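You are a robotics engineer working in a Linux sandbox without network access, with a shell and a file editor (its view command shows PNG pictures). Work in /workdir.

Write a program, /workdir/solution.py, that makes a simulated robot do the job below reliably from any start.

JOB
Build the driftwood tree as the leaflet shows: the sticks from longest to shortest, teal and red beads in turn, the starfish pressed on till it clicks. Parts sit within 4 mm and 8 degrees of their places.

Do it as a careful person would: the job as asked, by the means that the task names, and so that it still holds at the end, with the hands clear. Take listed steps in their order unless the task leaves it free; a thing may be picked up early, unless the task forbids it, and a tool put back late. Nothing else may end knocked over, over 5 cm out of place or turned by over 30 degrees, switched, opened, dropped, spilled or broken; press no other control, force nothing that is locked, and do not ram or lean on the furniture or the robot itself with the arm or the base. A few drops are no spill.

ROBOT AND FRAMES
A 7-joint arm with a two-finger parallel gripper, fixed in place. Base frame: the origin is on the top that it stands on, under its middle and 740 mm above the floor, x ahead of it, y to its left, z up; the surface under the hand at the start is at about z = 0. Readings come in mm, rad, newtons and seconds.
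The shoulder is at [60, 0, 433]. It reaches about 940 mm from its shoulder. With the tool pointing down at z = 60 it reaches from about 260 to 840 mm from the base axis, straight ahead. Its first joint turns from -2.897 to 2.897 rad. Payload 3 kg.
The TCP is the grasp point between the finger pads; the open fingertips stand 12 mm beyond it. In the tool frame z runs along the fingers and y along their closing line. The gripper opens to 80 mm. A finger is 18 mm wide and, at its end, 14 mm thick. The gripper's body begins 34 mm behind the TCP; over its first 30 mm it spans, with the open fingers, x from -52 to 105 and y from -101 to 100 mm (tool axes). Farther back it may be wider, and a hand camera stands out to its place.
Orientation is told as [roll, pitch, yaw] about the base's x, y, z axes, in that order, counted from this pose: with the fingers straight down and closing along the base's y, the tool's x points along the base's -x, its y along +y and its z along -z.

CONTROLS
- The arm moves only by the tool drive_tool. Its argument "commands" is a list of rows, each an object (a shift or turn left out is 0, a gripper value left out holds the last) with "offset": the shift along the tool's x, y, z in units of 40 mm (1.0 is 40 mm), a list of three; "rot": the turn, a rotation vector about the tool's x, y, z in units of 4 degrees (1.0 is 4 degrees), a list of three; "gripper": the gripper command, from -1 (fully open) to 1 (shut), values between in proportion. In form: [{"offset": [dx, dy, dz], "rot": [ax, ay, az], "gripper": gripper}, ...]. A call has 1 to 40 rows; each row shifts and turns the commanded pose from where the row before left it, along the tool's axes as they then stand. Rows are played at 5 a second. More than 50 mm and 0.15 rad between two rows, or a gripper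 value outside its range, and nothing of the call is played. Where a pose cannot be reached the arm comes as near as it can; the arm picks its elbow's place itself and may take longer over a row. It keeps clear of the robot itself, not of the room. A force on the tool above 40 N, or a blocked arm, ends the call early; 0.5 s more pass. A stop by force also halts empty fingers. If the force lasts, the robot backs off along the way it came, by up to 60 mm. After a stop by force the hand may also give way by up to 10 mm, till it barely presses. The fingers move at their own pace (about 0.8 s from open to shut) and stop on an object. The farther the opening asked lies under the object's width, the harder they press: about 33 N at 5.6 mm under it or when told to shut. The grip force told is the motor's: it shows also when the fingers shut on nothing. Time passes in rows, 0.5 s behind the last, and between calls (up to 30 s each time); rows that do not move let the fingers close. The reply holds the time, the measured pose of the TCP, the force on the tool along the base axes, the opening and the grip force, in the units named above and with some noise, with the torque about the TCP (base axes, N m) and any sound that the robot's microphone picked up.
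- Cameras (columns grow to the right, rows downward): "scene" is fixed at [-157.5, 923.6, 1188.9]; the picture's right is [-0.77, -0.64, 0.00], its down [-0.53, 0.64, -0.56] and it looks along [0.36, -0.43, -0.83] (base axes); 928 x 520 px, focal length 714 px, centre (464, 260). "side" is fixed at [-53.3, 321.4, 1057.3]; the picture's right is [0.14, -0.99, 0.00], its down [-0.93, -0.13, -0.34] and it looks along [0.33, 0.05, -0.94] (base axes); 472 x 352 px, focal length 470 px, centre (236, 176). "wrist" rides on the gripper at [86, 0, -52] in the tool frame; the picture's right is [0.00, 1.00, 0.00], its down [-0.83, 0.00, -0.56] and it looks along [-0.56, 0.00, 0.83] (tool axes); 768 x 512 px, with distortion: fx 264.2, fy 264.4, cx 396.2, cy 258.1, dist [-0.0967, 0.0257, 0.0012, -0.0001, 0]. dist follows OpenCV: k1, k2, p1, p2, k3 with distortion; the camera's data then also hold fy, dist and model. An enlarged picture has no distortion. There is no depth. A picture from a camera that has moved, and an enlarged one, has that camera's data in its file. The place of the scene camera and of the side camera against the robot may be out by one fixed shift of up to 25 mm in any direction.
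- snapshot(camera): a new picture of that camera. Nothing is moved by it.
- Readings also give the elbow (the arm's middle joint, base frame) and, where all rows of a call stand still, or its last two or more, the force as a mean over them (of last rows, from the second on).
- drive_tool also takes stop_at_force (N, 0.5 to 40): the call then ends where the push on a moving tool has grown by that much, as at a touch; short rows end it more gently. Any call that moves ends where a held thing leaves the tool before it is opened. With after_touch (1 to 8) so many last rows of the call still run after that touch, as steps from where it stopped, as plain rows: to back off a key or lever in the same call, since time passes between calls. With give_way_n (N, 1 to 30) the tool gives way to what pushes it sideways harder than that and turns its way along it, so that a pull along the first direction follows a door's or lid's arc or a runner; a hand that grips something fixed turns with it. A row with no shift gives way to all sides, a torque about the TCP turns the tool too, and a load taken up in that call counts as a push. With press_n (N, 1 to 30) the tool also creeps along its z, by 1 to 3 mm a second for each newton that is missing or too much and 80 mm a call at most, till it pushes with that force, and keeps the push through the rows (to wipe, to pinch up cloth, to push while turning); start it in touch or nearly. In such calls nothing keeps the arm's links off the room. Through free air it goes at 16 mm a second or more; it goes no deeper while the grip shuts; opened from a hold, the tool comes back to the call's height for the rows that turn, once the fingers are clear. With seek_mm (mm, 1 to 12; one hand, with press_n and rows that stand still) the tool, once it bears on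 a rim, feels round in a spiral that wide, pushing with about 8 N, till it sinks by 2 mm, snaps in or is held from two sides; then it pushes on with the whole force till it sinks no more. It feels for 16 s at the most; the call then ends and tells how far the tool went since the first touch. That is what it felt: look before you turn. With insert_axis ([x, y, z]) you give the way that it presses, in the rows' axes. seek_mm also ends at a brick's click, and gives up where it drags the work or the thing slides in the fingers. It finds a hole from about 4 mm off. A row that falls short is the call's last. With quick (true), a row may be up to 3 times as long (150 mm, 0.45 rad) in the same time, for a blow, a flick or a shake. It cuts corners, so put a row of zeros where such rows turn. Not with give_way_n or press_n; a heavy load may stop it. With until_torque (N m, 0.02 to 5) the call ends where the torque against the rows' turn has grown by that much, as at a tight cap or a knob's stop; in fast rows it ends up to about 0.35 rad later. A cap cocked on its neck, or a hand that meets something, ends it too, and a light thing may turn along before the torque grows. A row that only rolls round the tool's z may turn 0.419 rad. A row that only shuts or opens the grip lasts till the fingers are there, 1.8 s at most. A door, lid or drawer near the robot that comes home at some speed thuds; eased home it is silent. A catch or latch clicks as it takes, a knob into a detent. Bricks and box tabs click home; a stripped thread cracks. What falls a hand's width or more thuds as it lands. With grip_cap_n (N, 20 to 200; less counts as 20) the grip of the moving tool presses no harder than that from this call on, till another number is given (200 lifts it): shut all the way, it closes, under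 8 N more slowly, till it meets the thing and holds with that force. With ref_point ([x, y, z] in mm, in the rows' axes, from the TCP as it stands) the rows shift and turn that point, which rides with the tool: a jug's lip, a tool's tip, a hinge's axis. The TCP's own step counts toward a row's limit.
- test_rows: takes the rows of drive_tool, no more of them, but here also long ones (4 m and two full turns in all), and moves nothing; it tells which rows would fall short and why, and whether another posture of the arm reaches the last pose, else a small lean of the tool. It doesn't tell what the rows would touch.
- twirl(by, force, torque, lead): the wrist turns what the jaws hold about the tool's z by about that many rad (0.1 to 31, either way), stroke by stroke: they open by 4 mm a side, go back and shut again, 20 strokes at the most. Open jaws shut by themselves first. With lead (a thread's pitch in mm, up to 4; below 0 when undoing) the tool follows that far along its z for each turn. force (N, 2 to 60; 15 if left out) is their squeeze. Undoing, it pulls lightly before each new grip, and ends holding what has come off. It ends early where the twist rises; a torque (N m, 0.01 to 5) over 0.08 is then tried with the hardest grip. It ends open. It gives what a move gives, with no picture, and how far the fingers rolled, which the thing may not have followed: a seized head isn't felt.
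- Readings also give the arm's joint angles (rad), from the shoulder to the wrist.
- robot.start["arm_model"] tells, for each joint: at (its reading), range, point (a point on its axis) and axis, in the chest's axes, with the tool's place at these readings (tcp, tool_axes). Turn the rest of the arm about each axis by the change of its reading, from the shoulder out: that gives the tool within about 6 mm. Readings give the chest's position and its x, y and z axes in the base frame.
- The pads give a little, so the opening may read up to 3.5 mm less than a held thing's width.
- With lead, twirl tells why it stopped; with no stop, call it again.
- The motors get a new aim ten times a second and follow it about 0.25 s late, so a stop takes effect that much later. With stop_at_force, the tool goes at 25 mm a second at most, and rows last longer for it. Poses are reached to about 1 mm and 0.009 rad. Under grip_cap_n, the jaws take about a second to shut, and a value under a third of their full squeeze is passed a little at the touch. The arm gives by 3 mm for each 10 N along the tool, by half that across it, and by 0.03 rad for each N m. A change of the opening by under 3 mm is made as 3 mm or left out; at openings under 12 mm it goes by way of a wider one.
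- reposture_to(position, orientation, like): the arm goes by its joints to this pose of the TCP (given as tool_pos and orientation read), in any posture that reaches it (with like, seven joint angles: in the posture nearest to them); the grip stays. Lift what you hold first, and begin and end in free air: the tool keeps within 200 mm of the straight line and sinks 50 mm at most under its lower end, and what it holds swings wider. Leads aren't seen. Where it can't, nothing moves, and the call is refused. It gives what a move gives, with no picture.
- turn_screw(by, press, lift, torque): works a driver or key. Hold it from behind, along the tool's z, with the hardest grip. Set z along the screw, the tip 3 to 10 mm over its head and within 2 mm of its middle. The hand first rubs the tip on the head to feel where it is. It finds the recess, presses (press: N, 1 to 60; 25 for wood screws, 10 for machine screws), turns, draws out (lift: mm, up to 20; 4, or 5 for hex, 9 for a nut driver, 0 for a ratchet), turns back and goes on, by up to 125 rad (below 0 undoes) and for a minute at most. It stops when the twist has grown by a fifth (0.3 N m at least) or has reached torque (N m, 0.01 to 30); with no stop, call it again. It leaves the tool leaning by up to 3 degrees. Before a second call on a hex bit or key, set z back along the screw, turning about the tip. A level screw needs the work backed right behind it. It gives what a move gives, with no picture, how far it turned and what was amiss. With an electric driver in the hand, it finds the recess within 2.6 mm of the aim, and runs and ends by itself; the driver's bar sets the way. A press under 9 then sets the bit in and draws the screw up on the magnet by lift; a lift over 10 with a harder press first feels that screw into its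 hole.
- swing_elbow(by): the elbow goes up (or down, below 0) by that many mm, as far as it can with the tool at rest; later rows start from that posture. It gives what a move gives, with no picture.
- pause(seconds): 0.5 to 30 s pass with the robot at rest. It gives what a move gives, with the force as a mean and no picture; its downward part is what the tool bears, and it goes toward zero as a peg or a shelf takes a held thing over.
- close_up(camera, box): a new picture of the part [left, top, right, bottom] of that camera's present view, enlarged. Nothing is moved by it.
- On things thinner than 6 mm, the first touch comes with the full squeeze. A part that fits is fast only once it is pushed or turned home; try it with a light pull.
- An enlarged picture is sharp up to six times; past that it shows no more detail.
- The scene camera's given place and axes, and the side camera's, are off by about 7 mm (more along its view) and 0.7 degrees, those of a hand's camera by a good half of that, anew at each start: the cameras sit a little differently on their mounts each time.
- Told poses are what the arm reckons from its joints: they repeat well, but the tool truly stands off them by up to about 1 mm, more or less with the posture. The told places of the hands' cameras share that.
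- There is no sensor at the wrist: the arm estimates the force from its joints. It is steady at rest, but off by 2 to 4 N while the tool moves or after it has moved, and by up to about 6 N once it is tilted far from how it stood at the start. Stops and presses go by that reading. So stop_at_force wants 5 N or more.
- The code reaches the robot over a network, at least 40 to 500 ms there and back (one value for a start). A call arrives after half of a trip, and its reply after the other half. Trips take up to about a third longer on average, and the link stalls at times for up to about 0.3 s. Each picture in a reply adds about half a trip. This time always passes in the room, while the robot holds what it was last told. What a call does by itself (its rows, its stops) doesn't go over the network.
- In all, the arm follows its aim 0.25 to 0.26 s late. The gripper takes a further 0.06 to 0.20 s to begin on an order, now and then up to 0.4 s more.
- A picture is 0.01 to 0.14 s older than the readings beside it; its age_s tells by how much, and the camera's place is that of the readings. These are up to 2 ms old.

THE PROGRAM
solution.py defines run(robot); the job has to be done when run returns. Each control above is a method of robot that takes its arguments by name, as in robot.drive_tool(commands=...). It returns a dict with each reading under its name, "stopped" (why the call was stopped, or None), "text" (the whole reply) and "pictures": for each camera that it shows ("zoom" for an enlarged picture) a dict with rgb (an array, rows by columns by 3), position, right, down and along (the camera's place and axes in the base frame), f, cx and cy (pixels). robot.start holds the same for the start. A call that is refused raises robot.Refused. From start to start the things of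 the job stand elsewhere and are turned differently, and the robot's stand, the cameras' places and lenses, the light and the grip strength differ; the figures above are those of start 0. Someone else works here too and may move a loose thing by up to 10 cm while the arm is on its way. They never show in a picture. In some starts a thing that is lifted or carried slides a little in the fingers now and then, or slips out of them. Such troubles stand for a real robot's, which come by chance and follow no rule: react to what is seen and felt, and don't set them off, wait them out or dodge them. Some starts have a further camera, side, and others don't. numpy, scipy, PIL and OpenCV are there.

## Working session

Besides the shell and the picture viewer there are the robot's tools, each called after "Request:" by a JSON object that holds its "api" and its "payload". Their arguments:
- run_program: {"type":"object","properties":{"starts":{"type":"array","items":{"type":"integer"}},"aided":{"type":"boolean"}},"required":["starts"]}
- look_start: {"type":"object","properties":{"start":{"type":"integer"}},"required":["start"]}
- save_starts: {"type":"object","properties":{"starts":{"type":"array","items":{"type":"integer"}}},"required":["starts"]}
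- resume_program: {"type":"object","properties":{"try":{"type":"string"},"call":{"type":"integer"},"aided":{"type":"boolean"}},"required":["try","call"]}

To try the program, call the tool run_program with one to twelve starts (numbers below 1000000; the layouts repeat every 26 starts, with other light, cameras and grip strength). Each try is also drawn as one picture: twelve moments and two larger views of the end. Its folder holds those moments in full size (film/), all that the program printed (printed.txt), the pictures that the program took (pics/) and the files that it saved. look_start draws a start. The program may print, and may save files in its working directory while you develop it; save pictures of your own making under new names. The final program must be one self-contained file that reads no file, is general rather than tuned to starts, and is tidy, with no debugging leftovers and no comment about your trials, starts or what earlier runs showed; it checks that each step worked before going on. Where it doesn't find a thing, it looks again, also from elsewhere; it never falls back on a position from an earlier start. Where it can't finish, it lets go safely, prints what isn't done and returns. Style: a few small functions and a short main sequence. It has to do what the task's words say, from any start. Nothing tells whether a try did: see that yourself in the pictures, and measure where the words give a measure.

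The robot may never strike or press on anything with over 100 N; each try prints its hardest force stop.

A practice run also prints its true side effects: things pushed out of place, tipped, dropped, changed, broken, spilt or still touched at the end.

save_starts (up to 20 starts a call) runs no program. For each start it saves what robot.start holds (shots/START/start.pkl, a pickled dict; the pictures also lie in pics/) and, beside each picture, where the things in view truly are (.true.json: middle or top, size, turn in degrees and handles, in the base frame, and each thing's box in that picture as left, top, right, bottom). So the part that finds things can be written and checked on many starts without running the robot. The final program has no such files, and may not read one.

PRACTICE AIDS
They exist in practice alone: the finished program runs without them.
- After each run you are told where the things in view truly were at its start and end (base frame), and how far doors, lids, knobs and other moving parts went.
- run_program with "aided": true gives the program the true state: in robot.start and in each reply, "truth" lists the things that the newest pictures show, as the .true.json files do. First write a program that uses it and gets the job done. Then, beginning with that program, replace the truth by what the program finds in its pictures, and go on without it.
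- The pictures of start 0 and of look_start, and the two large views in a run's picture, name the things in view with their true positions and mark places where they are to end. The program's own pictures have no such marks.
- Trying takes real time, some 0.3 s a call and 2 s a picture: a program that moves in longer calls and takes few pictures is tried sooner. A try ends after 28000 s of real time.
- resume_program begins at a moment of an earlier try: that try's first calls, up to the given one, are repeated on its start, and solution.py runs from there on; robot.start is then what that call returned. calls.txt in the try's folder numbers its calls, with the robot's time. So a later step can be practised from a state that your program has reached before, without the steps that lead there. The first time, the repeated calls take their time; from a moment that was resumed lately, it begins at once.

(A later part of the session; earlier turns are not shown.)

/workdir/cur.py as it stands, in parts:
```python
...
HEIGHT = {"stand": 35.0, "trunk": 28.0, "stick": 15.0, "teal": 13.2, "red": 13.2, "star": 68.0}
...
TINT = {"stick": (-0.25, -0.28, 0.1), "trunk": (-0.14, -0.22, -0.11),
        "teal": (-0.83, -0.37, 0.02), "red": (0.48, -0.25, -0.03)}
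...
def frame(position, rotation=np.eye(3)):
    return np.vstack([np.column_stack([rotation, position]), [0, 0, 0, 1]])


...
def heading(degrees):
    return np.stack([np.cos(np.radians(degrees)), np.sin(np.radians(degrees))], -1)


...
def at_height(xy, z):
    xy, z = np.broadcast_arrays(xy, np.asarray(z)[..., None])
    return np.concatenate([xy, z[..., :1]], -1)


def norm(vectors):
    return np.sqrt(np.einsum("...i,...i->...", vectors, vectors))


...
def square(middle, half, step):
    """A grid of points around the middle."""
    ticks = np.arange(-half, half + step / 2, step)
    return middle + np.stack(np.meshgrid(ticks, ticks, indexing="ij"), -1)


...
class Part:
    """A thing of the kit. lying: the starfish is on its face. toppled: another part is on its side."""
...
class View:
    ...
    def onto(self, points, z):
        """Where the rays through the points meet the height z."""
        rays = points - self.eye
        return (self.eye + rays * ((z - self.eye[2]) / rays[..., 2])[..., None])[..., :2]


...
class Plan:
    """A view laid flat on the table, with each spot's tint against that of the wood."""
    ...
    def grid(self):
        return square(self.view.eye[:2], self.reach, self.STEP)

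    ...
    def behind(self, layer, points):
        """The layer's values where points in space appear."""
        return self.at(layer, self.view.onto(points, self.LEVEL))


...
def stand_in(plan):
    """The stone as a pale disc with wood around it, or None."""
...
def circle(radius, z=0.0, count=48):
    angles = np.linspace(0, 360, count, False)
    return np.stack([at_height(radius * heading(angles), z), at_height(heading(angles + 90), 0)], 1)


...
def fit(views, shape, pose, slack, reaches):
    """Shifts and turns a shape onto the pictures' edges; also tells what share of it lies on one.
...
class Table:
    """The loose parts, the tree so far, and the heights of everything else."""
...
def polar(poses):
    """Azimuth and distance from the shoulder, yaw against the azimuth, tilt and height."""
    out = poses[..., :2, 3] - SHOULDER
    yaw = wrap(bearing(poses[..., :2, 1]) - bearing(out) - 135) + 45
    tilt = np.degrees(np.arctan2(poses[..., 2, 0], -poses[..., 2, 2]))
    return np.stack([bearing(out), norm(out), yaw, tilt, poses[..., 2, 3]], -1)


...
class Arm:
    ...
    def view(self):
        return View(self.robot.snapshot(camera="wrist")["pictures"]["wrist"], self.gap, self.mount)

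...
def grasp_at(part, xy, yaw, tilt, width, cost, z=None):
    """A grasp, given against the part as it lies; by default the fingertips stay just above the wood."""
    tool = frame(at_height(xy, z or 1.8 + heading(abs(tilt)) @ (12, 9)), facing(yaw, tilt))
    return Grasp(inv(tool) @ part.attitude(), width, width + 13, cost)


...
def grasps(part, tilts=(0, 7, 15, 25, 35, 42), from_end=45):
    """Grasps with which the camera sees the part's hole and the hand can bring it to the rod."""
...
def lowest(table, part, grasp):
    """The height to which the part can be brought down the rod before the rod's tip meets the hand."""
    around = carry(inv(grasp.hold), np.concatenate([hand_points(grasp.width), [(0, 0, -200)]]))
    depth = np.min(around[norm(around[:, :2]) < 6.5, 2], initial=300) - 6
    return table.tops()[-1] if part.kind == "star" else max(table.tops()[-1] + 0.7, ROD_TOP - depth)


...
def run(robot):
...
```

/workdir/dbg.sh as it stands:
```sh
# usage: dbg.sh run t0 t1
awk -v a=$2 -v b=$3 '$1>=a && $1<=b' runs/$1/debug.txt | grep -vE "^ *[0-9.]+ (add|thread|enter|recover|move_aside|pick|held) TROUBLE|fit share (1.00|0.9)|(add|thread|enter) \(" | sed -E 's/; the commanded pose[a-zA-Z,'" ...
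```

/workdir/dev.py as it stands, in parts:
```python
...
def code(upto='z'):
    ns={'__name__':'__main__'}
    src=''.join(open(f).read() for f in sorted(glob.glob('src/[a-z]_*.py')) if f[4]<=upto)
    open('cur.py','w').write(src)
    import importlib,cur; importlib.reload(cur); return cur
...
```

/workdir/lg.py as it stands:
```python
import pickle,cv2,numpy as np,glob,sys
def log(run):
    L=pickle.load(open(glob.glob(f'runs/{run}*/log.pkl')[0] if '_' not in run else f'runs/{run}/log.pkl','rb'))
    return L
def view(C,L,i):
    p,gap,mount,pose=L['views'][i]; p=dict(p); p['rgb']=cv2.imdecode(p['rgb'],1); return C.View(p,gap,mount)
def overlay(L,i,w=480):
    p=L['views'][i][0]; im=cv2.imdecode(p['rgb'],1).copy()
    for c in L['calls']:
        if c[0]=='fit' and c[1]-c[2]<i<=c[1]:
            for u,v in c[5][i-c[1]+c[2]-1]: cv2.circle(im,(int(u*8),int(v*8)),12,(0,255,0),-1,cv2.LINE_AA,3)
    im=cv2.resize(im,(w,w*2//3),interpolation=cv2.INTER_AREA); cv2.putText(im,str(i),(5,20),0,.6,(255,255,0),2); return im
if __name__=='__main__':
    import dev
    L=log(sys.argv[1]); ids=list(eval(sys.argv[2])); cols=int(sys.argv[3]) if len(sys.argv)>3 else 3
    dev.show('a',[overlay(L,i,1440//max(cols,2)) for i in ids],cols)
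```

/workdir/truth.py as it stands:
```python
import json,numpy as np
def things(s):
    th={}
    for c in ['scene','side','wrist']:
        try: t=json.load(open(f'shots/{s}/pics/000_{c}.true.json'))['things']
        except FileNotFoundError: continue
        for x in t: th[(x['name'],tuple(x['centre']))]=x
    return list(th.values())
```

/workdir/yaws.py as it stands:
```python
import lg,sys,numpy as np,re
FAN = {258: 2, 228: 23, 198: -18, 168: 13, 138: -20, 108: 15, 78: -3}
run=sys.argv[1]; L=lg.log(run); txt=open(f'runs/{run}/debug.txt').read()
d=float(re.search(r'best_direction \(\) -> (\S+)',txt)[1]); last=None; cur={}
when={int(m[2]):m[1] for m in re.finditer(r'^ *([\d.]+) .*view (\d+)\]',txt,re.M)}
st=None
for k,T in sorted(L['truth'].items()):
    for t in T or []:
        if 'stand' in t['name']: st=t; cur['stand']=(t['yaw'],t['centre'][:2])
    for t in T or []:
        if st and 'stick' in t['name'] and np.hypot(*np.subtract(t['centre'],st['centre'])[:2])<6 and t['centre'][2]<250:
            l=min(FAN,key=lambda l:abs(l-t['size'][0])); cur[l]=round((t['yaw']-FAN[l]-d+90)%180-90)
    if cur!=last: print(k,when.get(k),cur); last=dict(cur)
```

```bash
cd /workdir; sed -n 160,180p runs/020_start1/debug.txt | cut -c1-200; python3 lg.py 020_start1 '[58,59,62,63]' 2; python3 - <<'E'
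import lg
L=lg.log('020_start1')
for k in (58,59,60,61,62,63):
    print(k,[(t['yaw'],t['tilt'],t['centre']) for t in L['truth'][k] if t['size'][0]==198])
E
```

```text
  476.7 look_at (<stick198 [186.  742.3] -151>) -> True [0.5s, view 57]
  479.8 first_reachable () -> (<stick198 [186.  742.3] -151>, <grasp at [14.   0.  16.8] rv [ 0. 35.  0.] w 28.0>, (<pose [173.7 735.5  16.8] [128.  35.]>)) [0.1s, view 57]
  484.0    fit share 1.00 shift [-1.19 -0.36 -4.51] turn [0. 0. 0.]
  484.0    fit share 1.00 shift [-0.09  0.28 -0.11] turn [0. 0. 0.]
  484.0    height -0.1 of 114
  484.0 measured (<stick198 [186.  742.3] -151>) -> <stick198 [185.5 742. ] -151> [0.1s, view 58]
  488.2    joints [-0.15 -0.03  0.19 -0.03 -0.29  0.09  0.13]
  493.3 pick (<stick198 [186.  742.3] -151>) -> True [0.3s, view 58]
  500.6    fit share 0.99 shift [ 0.66  0.71 -3.34] turn [0. 0. 0.]
  500.6    fit share 0.99 shift [-0.06 -0.25  0.16] turn [0. 0. 0.]
  500.6 held () -> <grasp at [13.8  0.  16.4] rv [ 0.2 35.4 -0.3] w 25.5> [0.1s, view 59]
  503.8    fit share 1.00 shift [-0.14 -0.03  0.  ] turn [0. 0. 0.]
  503.8 rod_fit () -> [ 93.28 386.45] [0.2s, view 61]
  503.8    fit share 0.99 shift [ 0.43  0.51 -3.51] turn [0. 0. 0.]
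  503.8    fit share 0.99 shift [-0.32 -0.49  0.17] turn [0. 0. 0.]
  503.8 held () -> <grasp at [13.9 -0.3 16.4] rv [ 0.2 35.4 -0.3] w 25.5> [0.2s, view 62]
  509.1 enter () -> <grasp at [13.9 -0.3 16.4] rv [ 0.2 35.4 -0.3] w 25.5> [0.2s, view 62]
  517.0 thread () -> None [0.7s, view 62]
  519.6 sits () -> True [0.3s, view 63]
  519.6 add (<stick198 [186.  742.3] -151>) -> None [5.7s, view 63]
  523.9 look_at (<teal [184.9 261.6] 0>) -> True [0.6s, view 64]
58 [(-153.0, 0, [186.0, 742.0, 8.0])]
59 [(54.0, 0, [94.0, 386.0, 355.0])]
60 [(53.0, 0, [43.0, 423.0, 297.0])]
61 [(53.0, 0, [145.0, 349.0, 296.0])]
62 [(53.0, 0, [145.0, 350.0, 296.0])]
63 [(43.0, 0, [93.0, 386.0, 126.0])]
```

View /workdir/view/a.png

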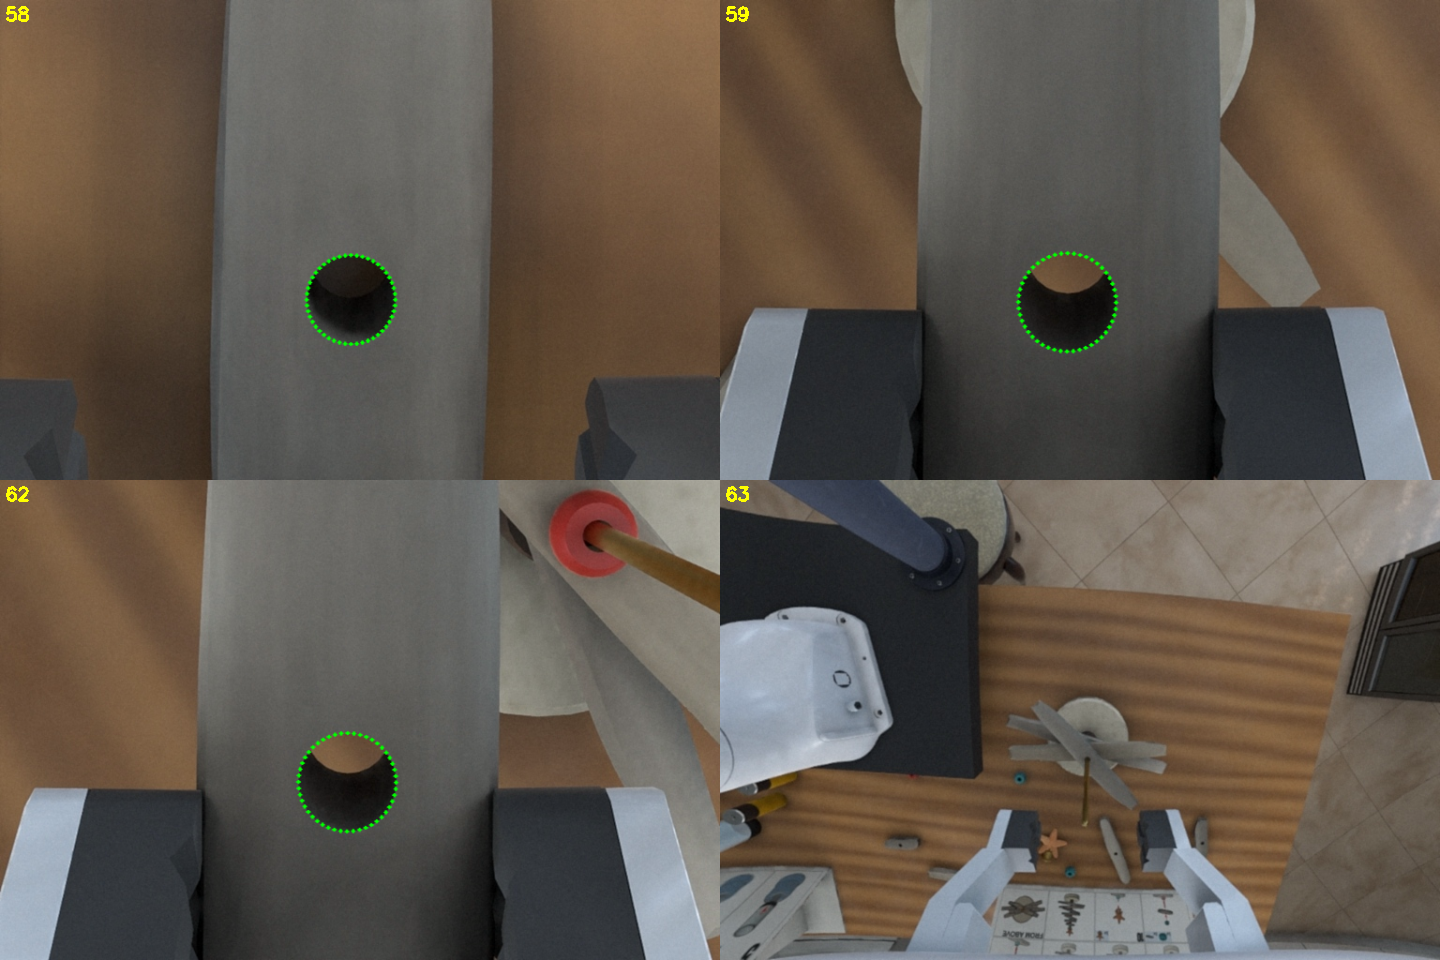

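```bash
cd /workdir; python3 - <<'E'
import dev,numpy as np
C=dev.code(); T=C.Table()
p=C.Part('stick',np.zeros(2),0,258)
for g in C.grasps(p):
    t=np.linalg.inv(g.hold); print(round(t[0,3]),round(C.polar(t)[3]),round(C.lowest(T,p,g)),round(g.cost,2),end=' | ')
print(np.cumsum([35]+[C.HEIGHT[k] for k,_ in C.STEPS]))
E
for r in 020_start1 020_start3 020_start6 020_start9 020_start21 020_start25 020_start17; do echo $r; grep -E "enter \(\) ->|thread \(|reply.*thud" runs/$r/debug.txt | awk '/enter/{g=$0} /thud/{t="THUD"} /thread/{print g, t; t=""}' | grep -E "w 2[3-7]" | sed -E 's/.*grasp at//; s/\[[0-9.]+s.*\]//' | tr '\n' ';' ; echo; tail -1 runs/$r/printed.txt; done
```

```text
0 0 233 0.6 | 0 7 233 0.32 | 0 15 231 0.0 | 0 25 230 0.0 | 0 35 227 0.0 | 14 0 233 0.47 | 14 7 231 0.19 | 14 15 227 0.06 | 14 25 171 0.06 | 14 35 166 0.06 | -25 0 233 1.03 | -25 7 235 0.75 | -25 15 238 0.43 | -25 25 241 0.1 | -25 35 244 0.1 | 38 0 184 0.25 | 38 7 181 0.15 | 38 15 176 0.15 | 38 25 175 0.15 | 38 35 169 0.15 | -60 0 36 1.64 | -60 7 227 1.36 | -60 15 234 1.04 | -60 25 243 0.64 | -60 35 254 0.24 | 63 0 193 0.25 | 63 7 186 0.25 | 63 15 188 0.25 | 63 25 179 0.25 | 63 35 36 0.25 | [ 35.   63.   78.   91.2 106.2 119.4 134.4 147.6 162.6 175.8 190.8 204.
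 219.  232.2 247.2 260.4 328.4]
020_start1
 [63.1 -0.3 17.2] rv [ 0.  35.   0.3] w 24.4>  ; [13.9 -0.3 16.4] rv [ 0.2 35.4 -0.3] w 25.5>  ; [14.7 -0.5 16.2] rv [-0.1 24.7  0.4] w 24.8>  ; [13.7 -0.3 16.4] rv [ 0.1 35.4  0.1] w 25.5>  THUD; [ 0.5 -1.1 16.8] rv [-0.3 24.8  0.1] w 26.3>  ; [-0.5 -0.8 16.1] rv [-0.1 35.   0. ] w 26.3>  ;
on rod 15 top [245.0, 258.0] fan errors [ -1   2 -11   1  -2   3  -3] tilt 0
020_start3
 [63.5 -0.3 17.8] rv [-0.1 34.6 -0.1] w 24.8>  ; [16.9  0.1 17.5] rv [ 0.  35.1 -0. ] w 25.6>  ; [38.5  0.4 14.8] rv [ 0.3 15.1 -0.4] w 23.6>  ; [14.2 -0.5 16.5] rv [ 0.4 34.8  0.2] w 25.6>  ; [-0.3 -0.4 21. ] rv [ 0.1 15.1  0. ] w 26.4>  ; [ 0.4 -0.4 14.6] rv [-0.1 15.1 -0.3] w 26.4>  THUD;
on rod 15 top [245.0, 258.0] fan errors [-1  1 -1  1 -3  2 -4] tilt 0
020_start6
 [38.9 -0.4 14.7] rv [ 0.1 15.1 -0.1] w 24.6>  THUD; [38.4 -0.2 16.7] rv [-0.1 25.3  0.2] w 24.1>  ; [42.9 -0.2 19.2] rv [ 0.5 34.9  0.2] w 23.9>  ; [38.6 -0.2 16.8] rv [-0.2 35.1  0. ] w 23.7>  ; [17.5 -0.3 15.9] rv [ 0.2 24.8  0.2] w 24.8>  ; [-0.6 -0.9 15.5] rv [-0.2 35.2 -0. ] w 26.2>  ; [-1.1 -0.3 16.6] rv [-0.2 25.1  0.1] w 26.2>  ;
on rod 15 top [245.0, 258.0] fan errors [-1  1 -1  1 -2  3 -4] tilt 0
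020_start9
 [62.7 -0.3 17.6] rv [-0.  35.   0.1] w 24.4>  ; [-0.2 -0.5 16.7] rv [ 0. 25. -0.] w 26.1>  THUD; [16.9  0.1 18.7] rv [ 0.1 35.  -0.3] w 25.3>  ; [40.4  0.4 16.9] rv [ 0.1 35.2 -0. ] w 23.6>  ; [14.6  0.4 17. ] rv [ 0.3 35.  -0.2] w 25.3>  ; [-0.8  0.3 19.9] rv [0.2 7.4 0. ] w 26.2>  ; [-0.8 -0.2 16.9] rv [-0.1 34.8  0.2] w 26.1>  ;
on rod 15 top [245.0, 258.0] fan errors [-1  2  0 -3 -5  3 -3] tilt 0
020_start21
 [62.   0.3 15. ] rv [-0.2 35.  -0.2] w 24.6>  ; [14.7  0.2 14.5] rv [ 0.1 34.5  0.2] w 25.1>  ; [38.6  0.3 13.6] rv [ 0.  35.2  0.2] w 23.8>  ; [16.5 -0.2 14.7] rv [ 0.  35.1 -0.3] w 24.8>  ; [ 1.3 -0.8 14. ] rv [-0.3 35.1  0.1] w 26.2>  ; [ 0.6 -0.2 14.7] rv [-0.1 34.9  0.5] w 26.2>  ;
on rod 15 top [261.0, 328.0] fan errors [-1  2  0  1 -1  2 -3] tilt 0
020_start25
 [63.3 -0.2 17.3] rv [ 0.1 35.4 -0.3] w 24.6>  ; [16.   0.1 17.3] rv [ 0.  35.  -0.1] w 25.2>  ; [14.4 -0.1 17. ] rv [ 0.1 24.8  0.1] w 24.6>  ; [38.1  0.5 14.4] rv [ 0.1 14.9 -0. ] w 23.6>  ; [12.8 -0.4 16.9] rv [-0.  35.1  0.3] w 25.6>  ; [-0.2  0.1 15.5] rv [-0.1 25.   0.3] w 26.2>  ; [-0.7 -0.5 16.4] rv [ 0.2 35.  -0.4] w 26.0>  ;
on rod 15 top [245.0, 258.0] fan errors [-1  1 -1  1 -7 -2 -9] tilt 0
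020_start17
 [38.7 -0.5 15.7] rv [-0.2 15.2  0.1] w 24.5>  THUD; [14.6 -0.1 16.6] rv [ 0.1 35.2  0.4] w 25.2>  ; [15.1 -0.1 15.6] rv [ 0.2 34.9  0.1] w 24.8>  ; [13.8  0.1 15.4] rv [-0.4 35.2 -0.1] w 25.5>  ; [14.8 -0.4 15.8] rv [ 0.1 34.9 -0.2] w 25.2>  ; [ 0.7 -0.6 15.1] rv [-0.  15.2  0.2] w 26.2>  ; [-0.3 -0.  19.7] rv [-0.1 35.1 -0.3] w 26.2>  ;
on rod 14 top [230.0, 245.0] fan errors [-1  0 -1  3 -1  3 -3] tilt 180
```

```bash
cd /workdir; python3 yaws.py 020_start9 | cut -c1-150; python3 yaws.py 020_start25 | cut -c1-150 | tail -8; grep -n "40\|above" runs/020_start9/debug.txt | grep reply | grep -v "changed by as" | cut -c1-250; python3 - <<'E'
import dev,numpy as np
C=dev.code(); T=C.Table()
p=C.Part('stick',np.zeros(2),0,258)
for tilt in (-20,-10,0,25,35,38,42,45):
    print(tilt,[(x,round(C.lowest(T,p,C.grasp_at(p,(x,0),0,tilt,28,0)))) for x in (-60,-50,-40,-30,14,25,32,38,44,50,56,63)])
E
```

```text
0 None {'stand': (-111.0, [525.0, 0.0])}
30 301.2 {'stand': (-111.0, [525.0, 0.0]), 258: -1}
44 411.5 {'stand': (-111.0, [525.0, 0.0]), 258: -1, 228: 2}
58 540.9 {'stand': (-111.0, [525.0, 0.0]), 258: -1, 228: 2, 198: 0}
73 664.6 {'stand': (-111.0, [525.0, 0.0]), 258: -1, 228: 2, 198: 0, 168: 1}
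87 775.2 {'stand': (-111.0, [525.0, 0.0]), 258: -1, 228: 2, 198: 0, 168: 1, 138: -1}
89 797.1 {'stand': (-111.0, [525.0, 0.0]), 258: -1, 228: 2, 198: 0, 168: 0, 138: -3}
90 799.2 {'stand': (-111.0, [525.0, 0.0]), 258: -1, 228: 2, 198: 0, 168: -3, 138: -5}
105 905.2 {'stand': (-111.0, [525.0, 0.0]), 258: -1, 228: 2, 198: 0, 168: -3, 138: -5, 108: 3}
119 1011.9 {'stand': (-111.0, [525.0, 0.0]), 258: -1, 228: 2, 198: 0, 168: -3, 138: -5, 108: 3, 78: -3}
32 340.5 {'stand': (-87.0, [331.0, 336.0]), 258: -1}
46 443.0 {'stand': (-87.0, [331.0, 336.0]), 258: -1, 228: 1}
60 541.5 {'stand': (-87.0, [331.0, 336.0]), 258: -1, 228: 1, 198: -1}
75 639.4 {'stand': (-87.0, [331.0, 336.0]), 258: -1, 228: 1, 198: -1, 168: 1}
89 756.6 {'stand': (-87.0, [331.0, 336.0]), 258: -1, 228: 1, 198: -1, 168: 1, 138: -2}
106 889.1 {'stand': (-87.0, [331.0, 336.0]), 258: -1, 228: 1, 198: -1, 168: 1, 138: -2, 108: 3}
120 1004.2 {'stand': (-87.0, [331.0, 336.0]), 258: -1, 228: 1, 198: -1, 168: 1, 138: -2, 108: 3, 78: -3}
301 None {'stand': (-86.0, [331.0, 336.0]), 258: -1, 228: 1, 198: -1, 168: 1, 138: -7, 108: -2, 78: -9}
78:  320.6    reply stopped in row 1: the force on the tool passed its limit at 40 N (the readings are from after the stop); the commanded pose is now the measured one None [391.4, -53.9, 17.3] [1.1, -2.6, 2.9] 19.9 []
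117:  406.8    reply None thud [523.2, 0.6, 246.7] [1.7, 1.7, 0.5] 41.1 []
-20 [(-60, 36), (-50, 36), (-40, 36), (-30, 206), (14, 236), (25, 240), (32, 240), (38, 236), (44, 226), (50, 211), (56, 201), (63, 202)]
-10 [(-60, 36), (-50, 36), (-40, 213), (-30, 215), (14, 235), (25, 236), (32, 236), (38, 213), (44, 194), (50, 192), (56, 194), (63, 197)]
0 [(-60, 36), (-50, 221), (-40, 221), (-30, 221), (14, 233), (25, 233), (32, 182), (38, 184), (44, 187), (50, 188), (56, 191), (63, 193)]
25 [(-60, 243), (-50, 240), (-40, 239), (-30, 242), (14, 171), (25, 170), (32, 169), (38, 175), (44, 176), (50, 177), (56, 178), (63, 179)]
35 [(-60, 254), (-50, 248), (-40, 248), (-30, 248), (14, 166), (25, 169), (32, 169), (38, 169), (44, 169), (50, 169), (56, 168), (63, 36)]
38 [(-60, 258), (-50, 248), (-40, 250), (-30, 247), (14, 164), (25, 167), (32, 167), (38, 167), (44, 166), (50, 166), (56, 36), (63, 36)]
42 [(-60, 260), (-50, 252), (-40, 252), (-30, 250), (14, 166), (25, 165), (32, 164), (38, 164), (44, 163), (50, 36), (56, 36), (63, 36)]
45 [(-60, 263), (-50, 255), (-40, 254), (-30, 252), (14, 165), (25, 164), (32, 163), (38, 161), (44, 36), (50, 36), (56, 36), (63, 36)]
```

```bash
cd /workdir; sh dbg.sh 020_start9 775 835 200; sh dbg.sh 020_start9 305 330 200; python3 lg.py 020_start9 '[88,89,90,91,92,93]' 3
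```

```text
  775.2 sits () -> True [v 87]
  777.5 look_at (<teal [301.5  25.1] 0>) -> True [v 88]
  783.0 first_reachable () -> (<teal [301.5  25.1] 15>, <grasp at [ 0.   0.  16.7] rv [ 0. 42.  0.] w 22.0>, (<pose [301.5  25.1  16.7] [ 9. 42.]>)) [v 88]
  787.6    height 0.9 of 119
  787.6 measured <teal [300.7  24.7] 15> [v 89]
  791.5    joints [-0.03  0.    0.02  0.   -0.03  0.    0.02]
  797.1 pick True [v 89]
  799.2    fit share 0.50 shift [ 2.22  0.3  -3.93] turn [-0.3 -1.   0. ]
  799.2    fit share 0.44 shift [ 0.73  0.37 -0.75] turn [ 1.3  1.1 -0. ]
  799.2    fit share 0.49 shift [-1.75 -0.38 -0.34] turn [-2.  10.8  0. ]
  799.2    fit share 0.36 shift [-1.11  1.35  6.6 ] turn [ 7.  -1.4 -0. ]
  799.2    fit share 0.22 shift [ 0.86  0.16 -1.26] turn [0. 1. 0.]
  799.2    fit share 0.26 shift [ 0.98 -0.68  0.97] turn [-2.9 -5.9  0. ]
  799.2 held <grasp at [-1.9  0.3 16.6] rv [-0.2 41.8  0. ] w 19.9> [v 90]
  803.6    fit share 0.11 shift [ 0.06 -0.1   0.  ] turn [0. 0. 0.]
  803.6 rod_fit () -> None [v 92]
  821.0    fit share 0.51 shift [ 2.38  0.1  -4.52] turn [-0.6 -1.2 -0. ]
  821.0    fit share 0.44 shift [ 0.9  -0.39 -0.7 ] turn [-1.2 -0.1  0. ]
  821.0    fit share 0.51 shift [-1.65 -0.5  -0.76] turn [-1.8 10.7 -0. ]
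  821.0    fit share 0.34 shift [-2.19  0.69  8.81] turn [ 5.4  0.  -0. ]
  821.0    fit share 0.22 shift [ 0.42 -0.03 -0.39] turn [ 0.1  1.2 -0. ]
  821.0    fit share 0.26 shift [ 1.25 -1.01 -1.85] turn [-4.2 -3.7 -0. ]
  821.0 held <grasp at [-2.4  0.2 17.2] rv [-0.2 41.8  0. ] w 19.9> [v 94]
  825.2 rod_fit () -> [ 5.2385e+02 -1.5000e-01] [v 96]
  825.2    fit share 0.43 shift [ 1.29  0.26 -4.38] turn [-0.5 -0.8  0. ]
  825.2    fit share 0.44 shift [ 0.33 -0.03 -1.05] turn [-0.3 -1.4 -0. ]
  825.2    fit share 0.36 shift [-0.15 -0.37 -4.33] turn [-2.5  5.1  0. ]
  825.2    fit share 0.38 shift [ 1.53  1.88 -1.53] turn [ 8.4 -5.6 -0. ]
  825.2    fit share 0.29 shift [ 1.15 -0.85 -2.78] turn [-4.7 -2.8  0. ]
  825.2    fit share 0.37 shift [1.75 1.8  2.8 ] turn [  9.4 -14.9  -0. ]
  825.2 held <grasp at [-2.6 -0.4 17.7] rv [-0.2 41.8  0. ] w 19.9> [v 97]
  308.4 first_reachable () -> (<teal [392.4 -54.1] 270>, <grasp at [ 0.   0.  16.7] rv [ 0. 42.  0.] w 22.0>, (<pose [392.4 -54.1  16.7] [-81.  42.]>)) [v 31]
  312.8    height 0.6 of 118
  312.8 measured <teal [391.9 -53.7] 270> [v 32]
  319.5    joints [ 0.08 -0.01 -0.07 -0.01  0.05  0.04 -0.03]
  320.6    reply stopped in row 1: the force on the tool passed its limit at 40 N (the readings are from after the stop)[391.4, -53.9, 17.3] [1.1, -2.6, 2.9] 19.9 []
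  324.5 pick True [v 32]
  329.5    fit share 0.35 shift [-1.08 -1.55  1.3 ] turn [-7.1  5.1 -0. ]
  329.5    fit share 0.37 shift [-1.38 -0.59  4.11] turn [-1.9  2.9 -0. ]
  329.5    fit share 0.48 shift [-0.5  -0.12  0.11] turn [-0.7  4.  -0. ]
  329.5    fit share 0.37 shift [-0.39  0.92  5.49] turn [ 5.1 -3.1  0. ]
  329.5    fit share 0.32 shift [ 0.29  0.12 -1.52] turn [0.3 2.6 0. ]
  329.5    fit share 0.28 shift [-0.86 -1.1  -2.  ] turn [-6.2  4.  -0. ]
  329.5 held <grasp at [ 0.1  0.6 16.2] rv [ 0.1 42.3  0.2] w 19.9> [v 33]
```

View /workdir/view/a.png

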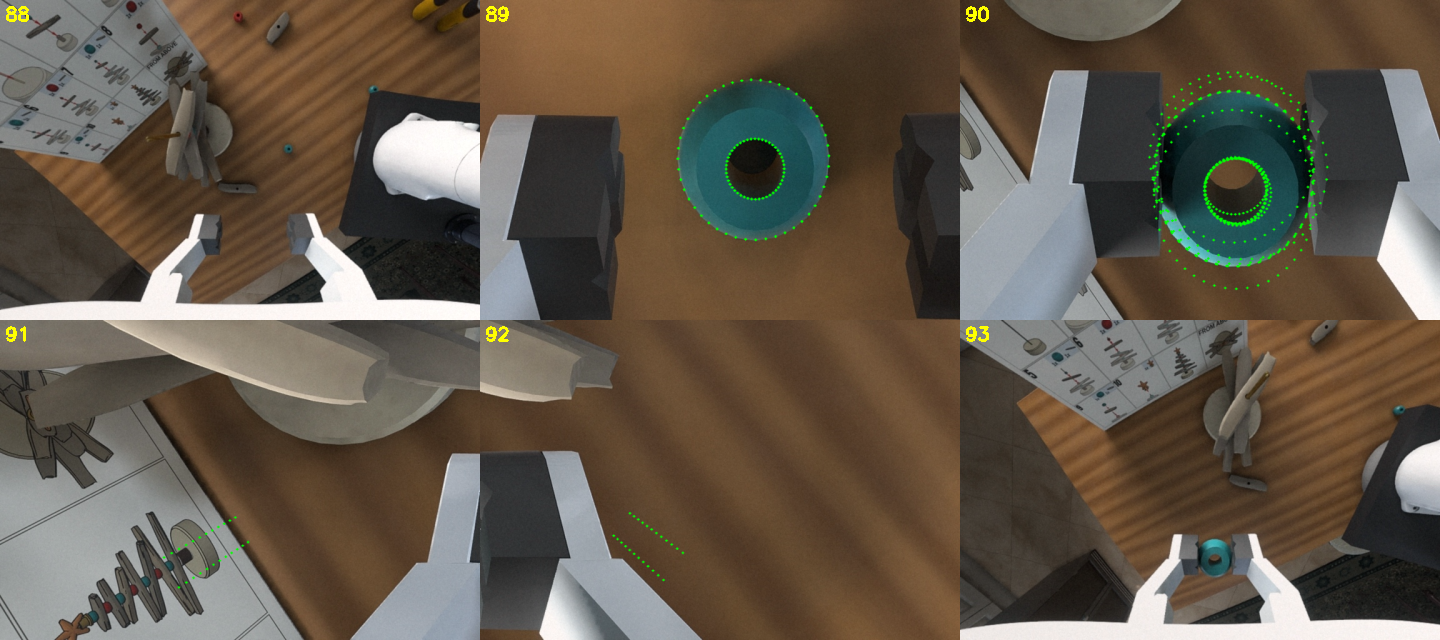

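```bash
cd /workdir; cat > t10.py <<'E'
import os; os.environ['OMP_NUM_THREADS']='1'
import dev,lg,pickle,numpy as np,sys,cv2,glob,re
from multiprocessing import Pool
cv2.setNumThreads(1)
C=dev.code()
if len(sys.argv)>1: exec(open(sys.argv[1]).read(),C.__dict__)
def one(run):
    L=lg.log(run); out=[]; st=None; txt=open(f'runs/{run}/debug.txt').read()
    th=[int(m[1]) for m in re.finditer(r' thread \(.*->.*view (\d+)',txt)]
    sits=[int(m[1]) for m in re.finditer(r' sits \(.*->.*view (\d+)',txt)]
    for i,v in enumerate(L['views']):
        for t in L['truth'].get(i) or []:
            if 'stand' in t['name']: st=np.array(t['centre'][:2])
        if 'dist' not in v[0] or i<14 or st is None or i>140: continue
        P=C.Plan(lg.view(C,L,i)); s=C.stand_in(P)
        out.append((run,i,sum(k<i for k in th),i in sits,np.linalg.norm(st-P.view.eye[:2]),None if s is None else np.linalg.norm(s.xy-st)))
    return out
R=sum(Pool(2).map(one,[f.split('/')[1] for f in sorted(glob.glob('runs/020*/log.pkl'))]),[])
print(len(R))
for lo,hi in((0,1),(2,5),(6,9),(10,16)):
    r=[x for x in R if lo<=x[2]<=hi and x[3]]; print('sits',lo,hi,len(r),'found',sum(x[5] is not None for x in r),np.round(np.percentile([x[5] for x in r if x[5] is not None] or [0],[50,90,100])))
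    r=[x for x in R if lo<=x[2]<=hi and not x[3] and x[4]<330]; print('other',lo,hi,len(r),'found',sum(x[5] is not None for x in r),np.round(np.percentile([x[5] for x in r if x[5] is not None] or [0],[50,90,100])))
for x in R:
    if x[5] is not None and x[5]>15: print(x[:4],round(x[4]),round(x[5]))
E
python3 t10.py; for r in runs/0[12]*/; do grep -h -i "stand" $r/printed.txt 2>/dev/null | head -1; done | head -3; ls runs/020_start9
```

```text
393
sits 0 1 8 found 8 [1. 2. 2.]
other 0 1 97 found 95 [  3. 229. 521.]
sits 2 5 28 found 28 [1. 3. 5.]
other 2 5 26 found 25 [ 12. 256. 528.]
sits 6 9 28 found 28 [2. 5. 7.]
other 6 9 24 found 19 [  5. 211. 224.]
sits 10 16 33 found 31 [  2.  79. 303.]
other 10 16 30 found 25 [ 10. 261. 311.]
('020_start1', 14, 0, False) 508 746
('020_start1', 16, 0, False) 508 748
('020_start1', 42, 3, False) 376 429
('020_start1', 50, 4, False) 382 425
('020_start1', 78, 8, False) 404 430
('020_start1', 85, 9, False) 490 492
('020_start1', 87, 9, False) 385 429
('020_start1', 88, 9, False) 392 427
('020_start1', 90, 9, False) 393 429
('020_start1', 91, 9, False) 352 427
('020_start1', 105, 11, False) 337 20
('020_start1', 112, 12, False) 460 480
('020_start1', 126, 14, False) 360 432
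('020_start1', 128, 14, False) 359 432
('020_start1', 129, 14, False) 361 431
('020_start1', 136, 15, False) 335 433
('020_start13', 24, 1, False) 245 283
('020_start13', 33, 1, False) 604 741
('020_start13', 34, 1, False) 572 682
('020_start13', 36, 1, False) 515 465
('020_start13', 42, 1, False) 372 288
('020_start13', 47, 1, False) 245 281
('020_start13', 56, 1, False) 603 779
('020_start13', 57, 1, False) 572 678
('020_start13', 59, 1, False) 515 475
('020_start13', 64, 1, False) 384 17
('020_start13', 65, 1, False) 372 287
('020_start13', 70, 1, False) 244 280
('020_start13', 79, 1, False) 603 738
('020_start13', 80, 1, False) 572 685
('020_start13', 81, 1, False) 494 465
('020_start13', 82, 1, False) 514 473
('020_start13', 88, 1, False) 371 287
('020_start13', 93, 1, False) 245 281
('020_start13', 102, 1, False) 603 760
('020_start13', 103, 1, False) 572 679
('020_start13', 104, 1, False) 495 467
('020_start13', 105, 1, False) 515 480
('020_start13', 111, 1, False) 372 288
('020_start13', 116, 1, False) 243 282
('020_start17', 46, 1, False) 248 253
('020_start17', 47, 1, False) 246 260
('020_start17', 49, 1, False) 408 321
('020_start17', 50, 1, False) 705 671
('020_start17', 54, 1, False) 935 942
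('020_start17', 55, 1, False) 897 920
('020_start17', 58, 1, False) 224 521
('020_start17', 59, 1, False) 564 678
('020_start17', 90, 4, False) 237 257
('020_start17', 121, 8, False) 367 310
('020_start17', 128, 9, False) 391 327
('020_start21', 43, 3, False) 316 277
('020_start21', 80, 8, False) 140 224
('020_start21', 93, 10, True) 120 79
('020_start21', 94, 10, False) 409 671
('020_start21', 114, 13, True) 9 219
('020_start21', 128, 15, True) 9 219
('020_start21', 135, 16, False) 76 71
('020_start25', 21, 1, False) 217 252
('020_start25', 23, 1, False) 279 254
('020_start25', 40, 3, False) 242 253
('020_start25', 76, 8, False) 451 665
('020_start25', 93, 10, False) 585 668
('020_start25', 100, 11, False) 297 19
('020_start25', 107, 12, False) 409 269
('020_start25', 114, 13, False) 421 270
('020_start25', 138, 15, False) 429 660
('020_start25', 139, 15, False) 431 661
('020_start3', 23, 1, False) 625 685
('020_start3', 42, 3, False) 221 255
('020_start3', 57, 5, False) 234 528
('020_start3', 93, 10, False) 291 265
('020_start3', 107, 12, False) 499 683
('020_start3', 120, 13, False) 217 311
('020_start3', 133, 15, True) 8 303
('020_start3', 134, 15, False) 308 255
('020_start3', 137, 15, False) 152 250
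('020_start6', 20, 0, False) 615 343
('020_start6', 21, 0, False) 643 351
('020_start6', 35, 0, False) 422 289
('020_start6', 36, 0, False) 440 331
('020_start6', 43, 0, False) 289 16
('020_start6', 112, 8, False) 214 211
('020_start6', 114, 8, False) 214 211
('020_start6', 115, 8, False) 215 210
('020_start6', 122, 9, False) 353 24
('020_start6', 136, 11, False) 329 281
('020_start9', 14, 0, False) 367 253
('020_start9', 21, 1, False) 259 195
('020_start9', 38, 3, False) 269 196
('020_start9', 52, 5, False) 284 17
('020_start9', 88, 10, False) 109 77
('020_start9', 122, 14, False) 285 238
('020_start9', 130, 15, False) 466 636
calls.txt
debug.txt
film
film.png
log.pkl
pics
printed.txt
solution.py
```

```bash
cd /workdir; cat > /tmp/s.py <<'E'
import os; os.environ['OMP_NUM_THREADS']='1'
import dev,lg,pickle,numpy as np,sys,cv2,glob,re
from multiprocessing import Pool
cv2.setNumThreads(1)
C=dev.code()
exec('''
def cands(plan):
    grey = np.float32(plan.seen & (norm(plan.tint - TINT["stick"]) < 0.2))[::2, ::2]
    size = (plan.view.eye[2] - plan.LEVEL) / (plan.view.eye[2] - HEIGHT["stand"])
    radius = norm(square(0, 105 * size, 2 * plan.STEP)) / size
    disc, rim, ring = (np.float32(mask / mask.sum()) for mask in
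                       (radius < 66, (radius > 70) & (radius < 76), (radius > 85) & (radius < 100)))
    wood = cv2.filter2D(np.float32(plan.wood[::2, ::2]), -1, ring)
    a,b=cv2.filter2D(grey, -1, disc),cv2.filter2D(grey, -1, rim)
    score = (a - 0.5 * b) * (wood > 0.3) * (norm(plan.grid()[::2, ::2] - plan.view.eye[:2]) < 0.8 * plan.view.eye[2])
    score *= score == ndimage.maximum_filter(score, 21)
    for k in np.argsort(-score.ravel())[:4]:
        if score.ravel()[k]>.3:
            xy = plan.view.onto(at_height(plan.grid()[::2, ::2].reshape(-1, 2)[k], plan.LEVEL), 35)
            pose, share = fit([plan.view], lambda eye: circle(69, 34, 72), frame(at_height(xy,0)), np.array([8,8,0,0,0,0]), (8,5,3))
            yield pose[:2,3], [score.ravel()[k], a.ravel()[k], b.ravel()[k], wood.ravel()[k], share]
''',C.__dict__)
def one(run):
    L=lg.log(run); out=[]; st=None; txt=open(f'runs/{run}/debug.txt').read(); absent=[]
    th=[int(m[1]) for m in re.finditer(r' thread \(.*->.*view (\d+)',txt)]
    st=np.array([t for T in L['truth'].values() for t in T or [] if 'stand' in t['name']][0]['centre'][:2])
    for i,v in enumerate(L['views']):
        for t in L['truth'].get(i) or []:
            if 'stand' in t['name']:
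                if np.linalg.norm(st-t['centre'][:2])>3: print(run,i,'stand moved',st,t)
                st=np.array(t['centre'][:2])
        if 'dist' not in v[0] or i>140 or i<14: continue
        P=C.Plan(lg.view(C,L,i)); n=sum(k<i for k in th)
        for xy,f in C.cands(P): out.append([np.linalg.norm(xy-st),n,np.linalg.norm(st-P.view.eye[:2]),*f,int(run.split('start')[1]),i])
        for off in (0,30,60):
            pts=C.at_height(st+off*C.heading(137.5*i)+np.multiply.outer([30,45,60],C.heading(np.arange(0,360,10))).reshape(-1,2),35)
            absent.append([off,P.behind(P.wood,pts).mean(),P.behind(P.seen,pts).mean(),np.linalg.norm(st-P.view.eye[:2])])
    return out,absent
R=Pool(2).map(one,[f.split('/')[1] for f in sorted(glob.glob('runs/020*/log.pkl'))])
A=np.array(sum([r[1] for r in R],[])); R=np.array(sum([r[0] for r in R],[]))
np.set_printoptions(precision=2,suppress=True,linewidth=150)
for name,r in (('true bare',R[(R[:,0]<12)&(R[:,1]<2)]),('true tree',R[(R[:,0]<12)&(R[:,1]>=2)]),('false',R[R[:,0]>=12])):
    print(name,len(r)); print(np.percentile(r[:,:8],[0,5,50,95,100],axis=0))
for off in(0,30,60): print(off,np.percentile(A[(A[:,0]==off)&(A[:,2]>.7),1],[0,5,50,95,99,100]))
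b=R[R[:,0]>=12]; print(b[np.argsort(-b[:,7])[:8]])
E
python3 - < /tmp/s.py
```

```text
true bare 102
[[  0.2    0.     4.1    0.46   0.47  -0.     0.53   0.1 ]
 [  0.37   0.     8.22   0.65   0.74   0.02   0.75   0.55]
 [  1.38   1.   138.44   0.84   0.9    0.12   0.96   0.85]
 [  2.61   1.   259.22   0.94   0.97   0.27   1.     0.95]
 [ 12.     1.   288.25   0.94   0.97   0.33   1.     0.96]]
true tree 153
[[  0.13   2.     5.52   0.52   0.69   0.12   0.44   0.2 ]
 [  0.22   2.     6.6    0.62   0.8    0.15   0.52   0.27]
 [  1.4    7.    75.47   0.73   0.92   0.38   0.69   0.56]
 [ 10.15  15.   236.8    0.88   0.98   0.51   0.91   0.77]
 [ 11.78  16.   290.34   0.92   1.     0.57   0.93   0.85]]
false 1219
[[  12.5     0.      4.1     0.3     0.35   -0.      0.3     0.03]
 [  73.07    0.      7.49    0.39    0.53    0.19    0.3     0.07]
 [ 313.12    3.    217.78    0.59    0.88    0.53    0.35    0.14]
 [ 773.36   14.    679.83    0.68    0.96    0.76    0.73    0.24]
 [1154.72   16.    935.1     0.78    0.99    0.82    0.96    0.41]]
0 [0.   0.   0.01 0.05 0.05 0.06]
30 [0.   0.06 0.21 0.3  0.34 0.34]
60 [0.01 0.18 0.46 0.56 0.59 0.6 ]
[[ 14.74   5.   283.8    0.7    0.9    0.4    0.75   0.41   9.    52.  ]
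 [ 19.36   1.   354.01   0.71   0.9    0.4    0.96   0.39   6.    52.  ]
 [ 12.63   5.   258.57   0.73   0.94   0.41   0.78   0.36  17.    97.  ]
 [ 16.39  11.   296.61   0.69   0.93   0.47   0.63   0.35  25.   100.  ]
 [463.07   4.   256.83   0.34   0.46   0.24   0.49   0.34  21.    51.  ]
 [426.76   1.   243.36   0.56   0.75   0.38   0.31   0.34  13.   116.  ]
 [ 12.8    1.   290.37   0.78   0.88   0.19   0.69   0.33  17.    42.  ]
 [ 84.21  16.    76.33   0.59   0.75   0.32   0.45   0.32  21.   135.  ]]
```

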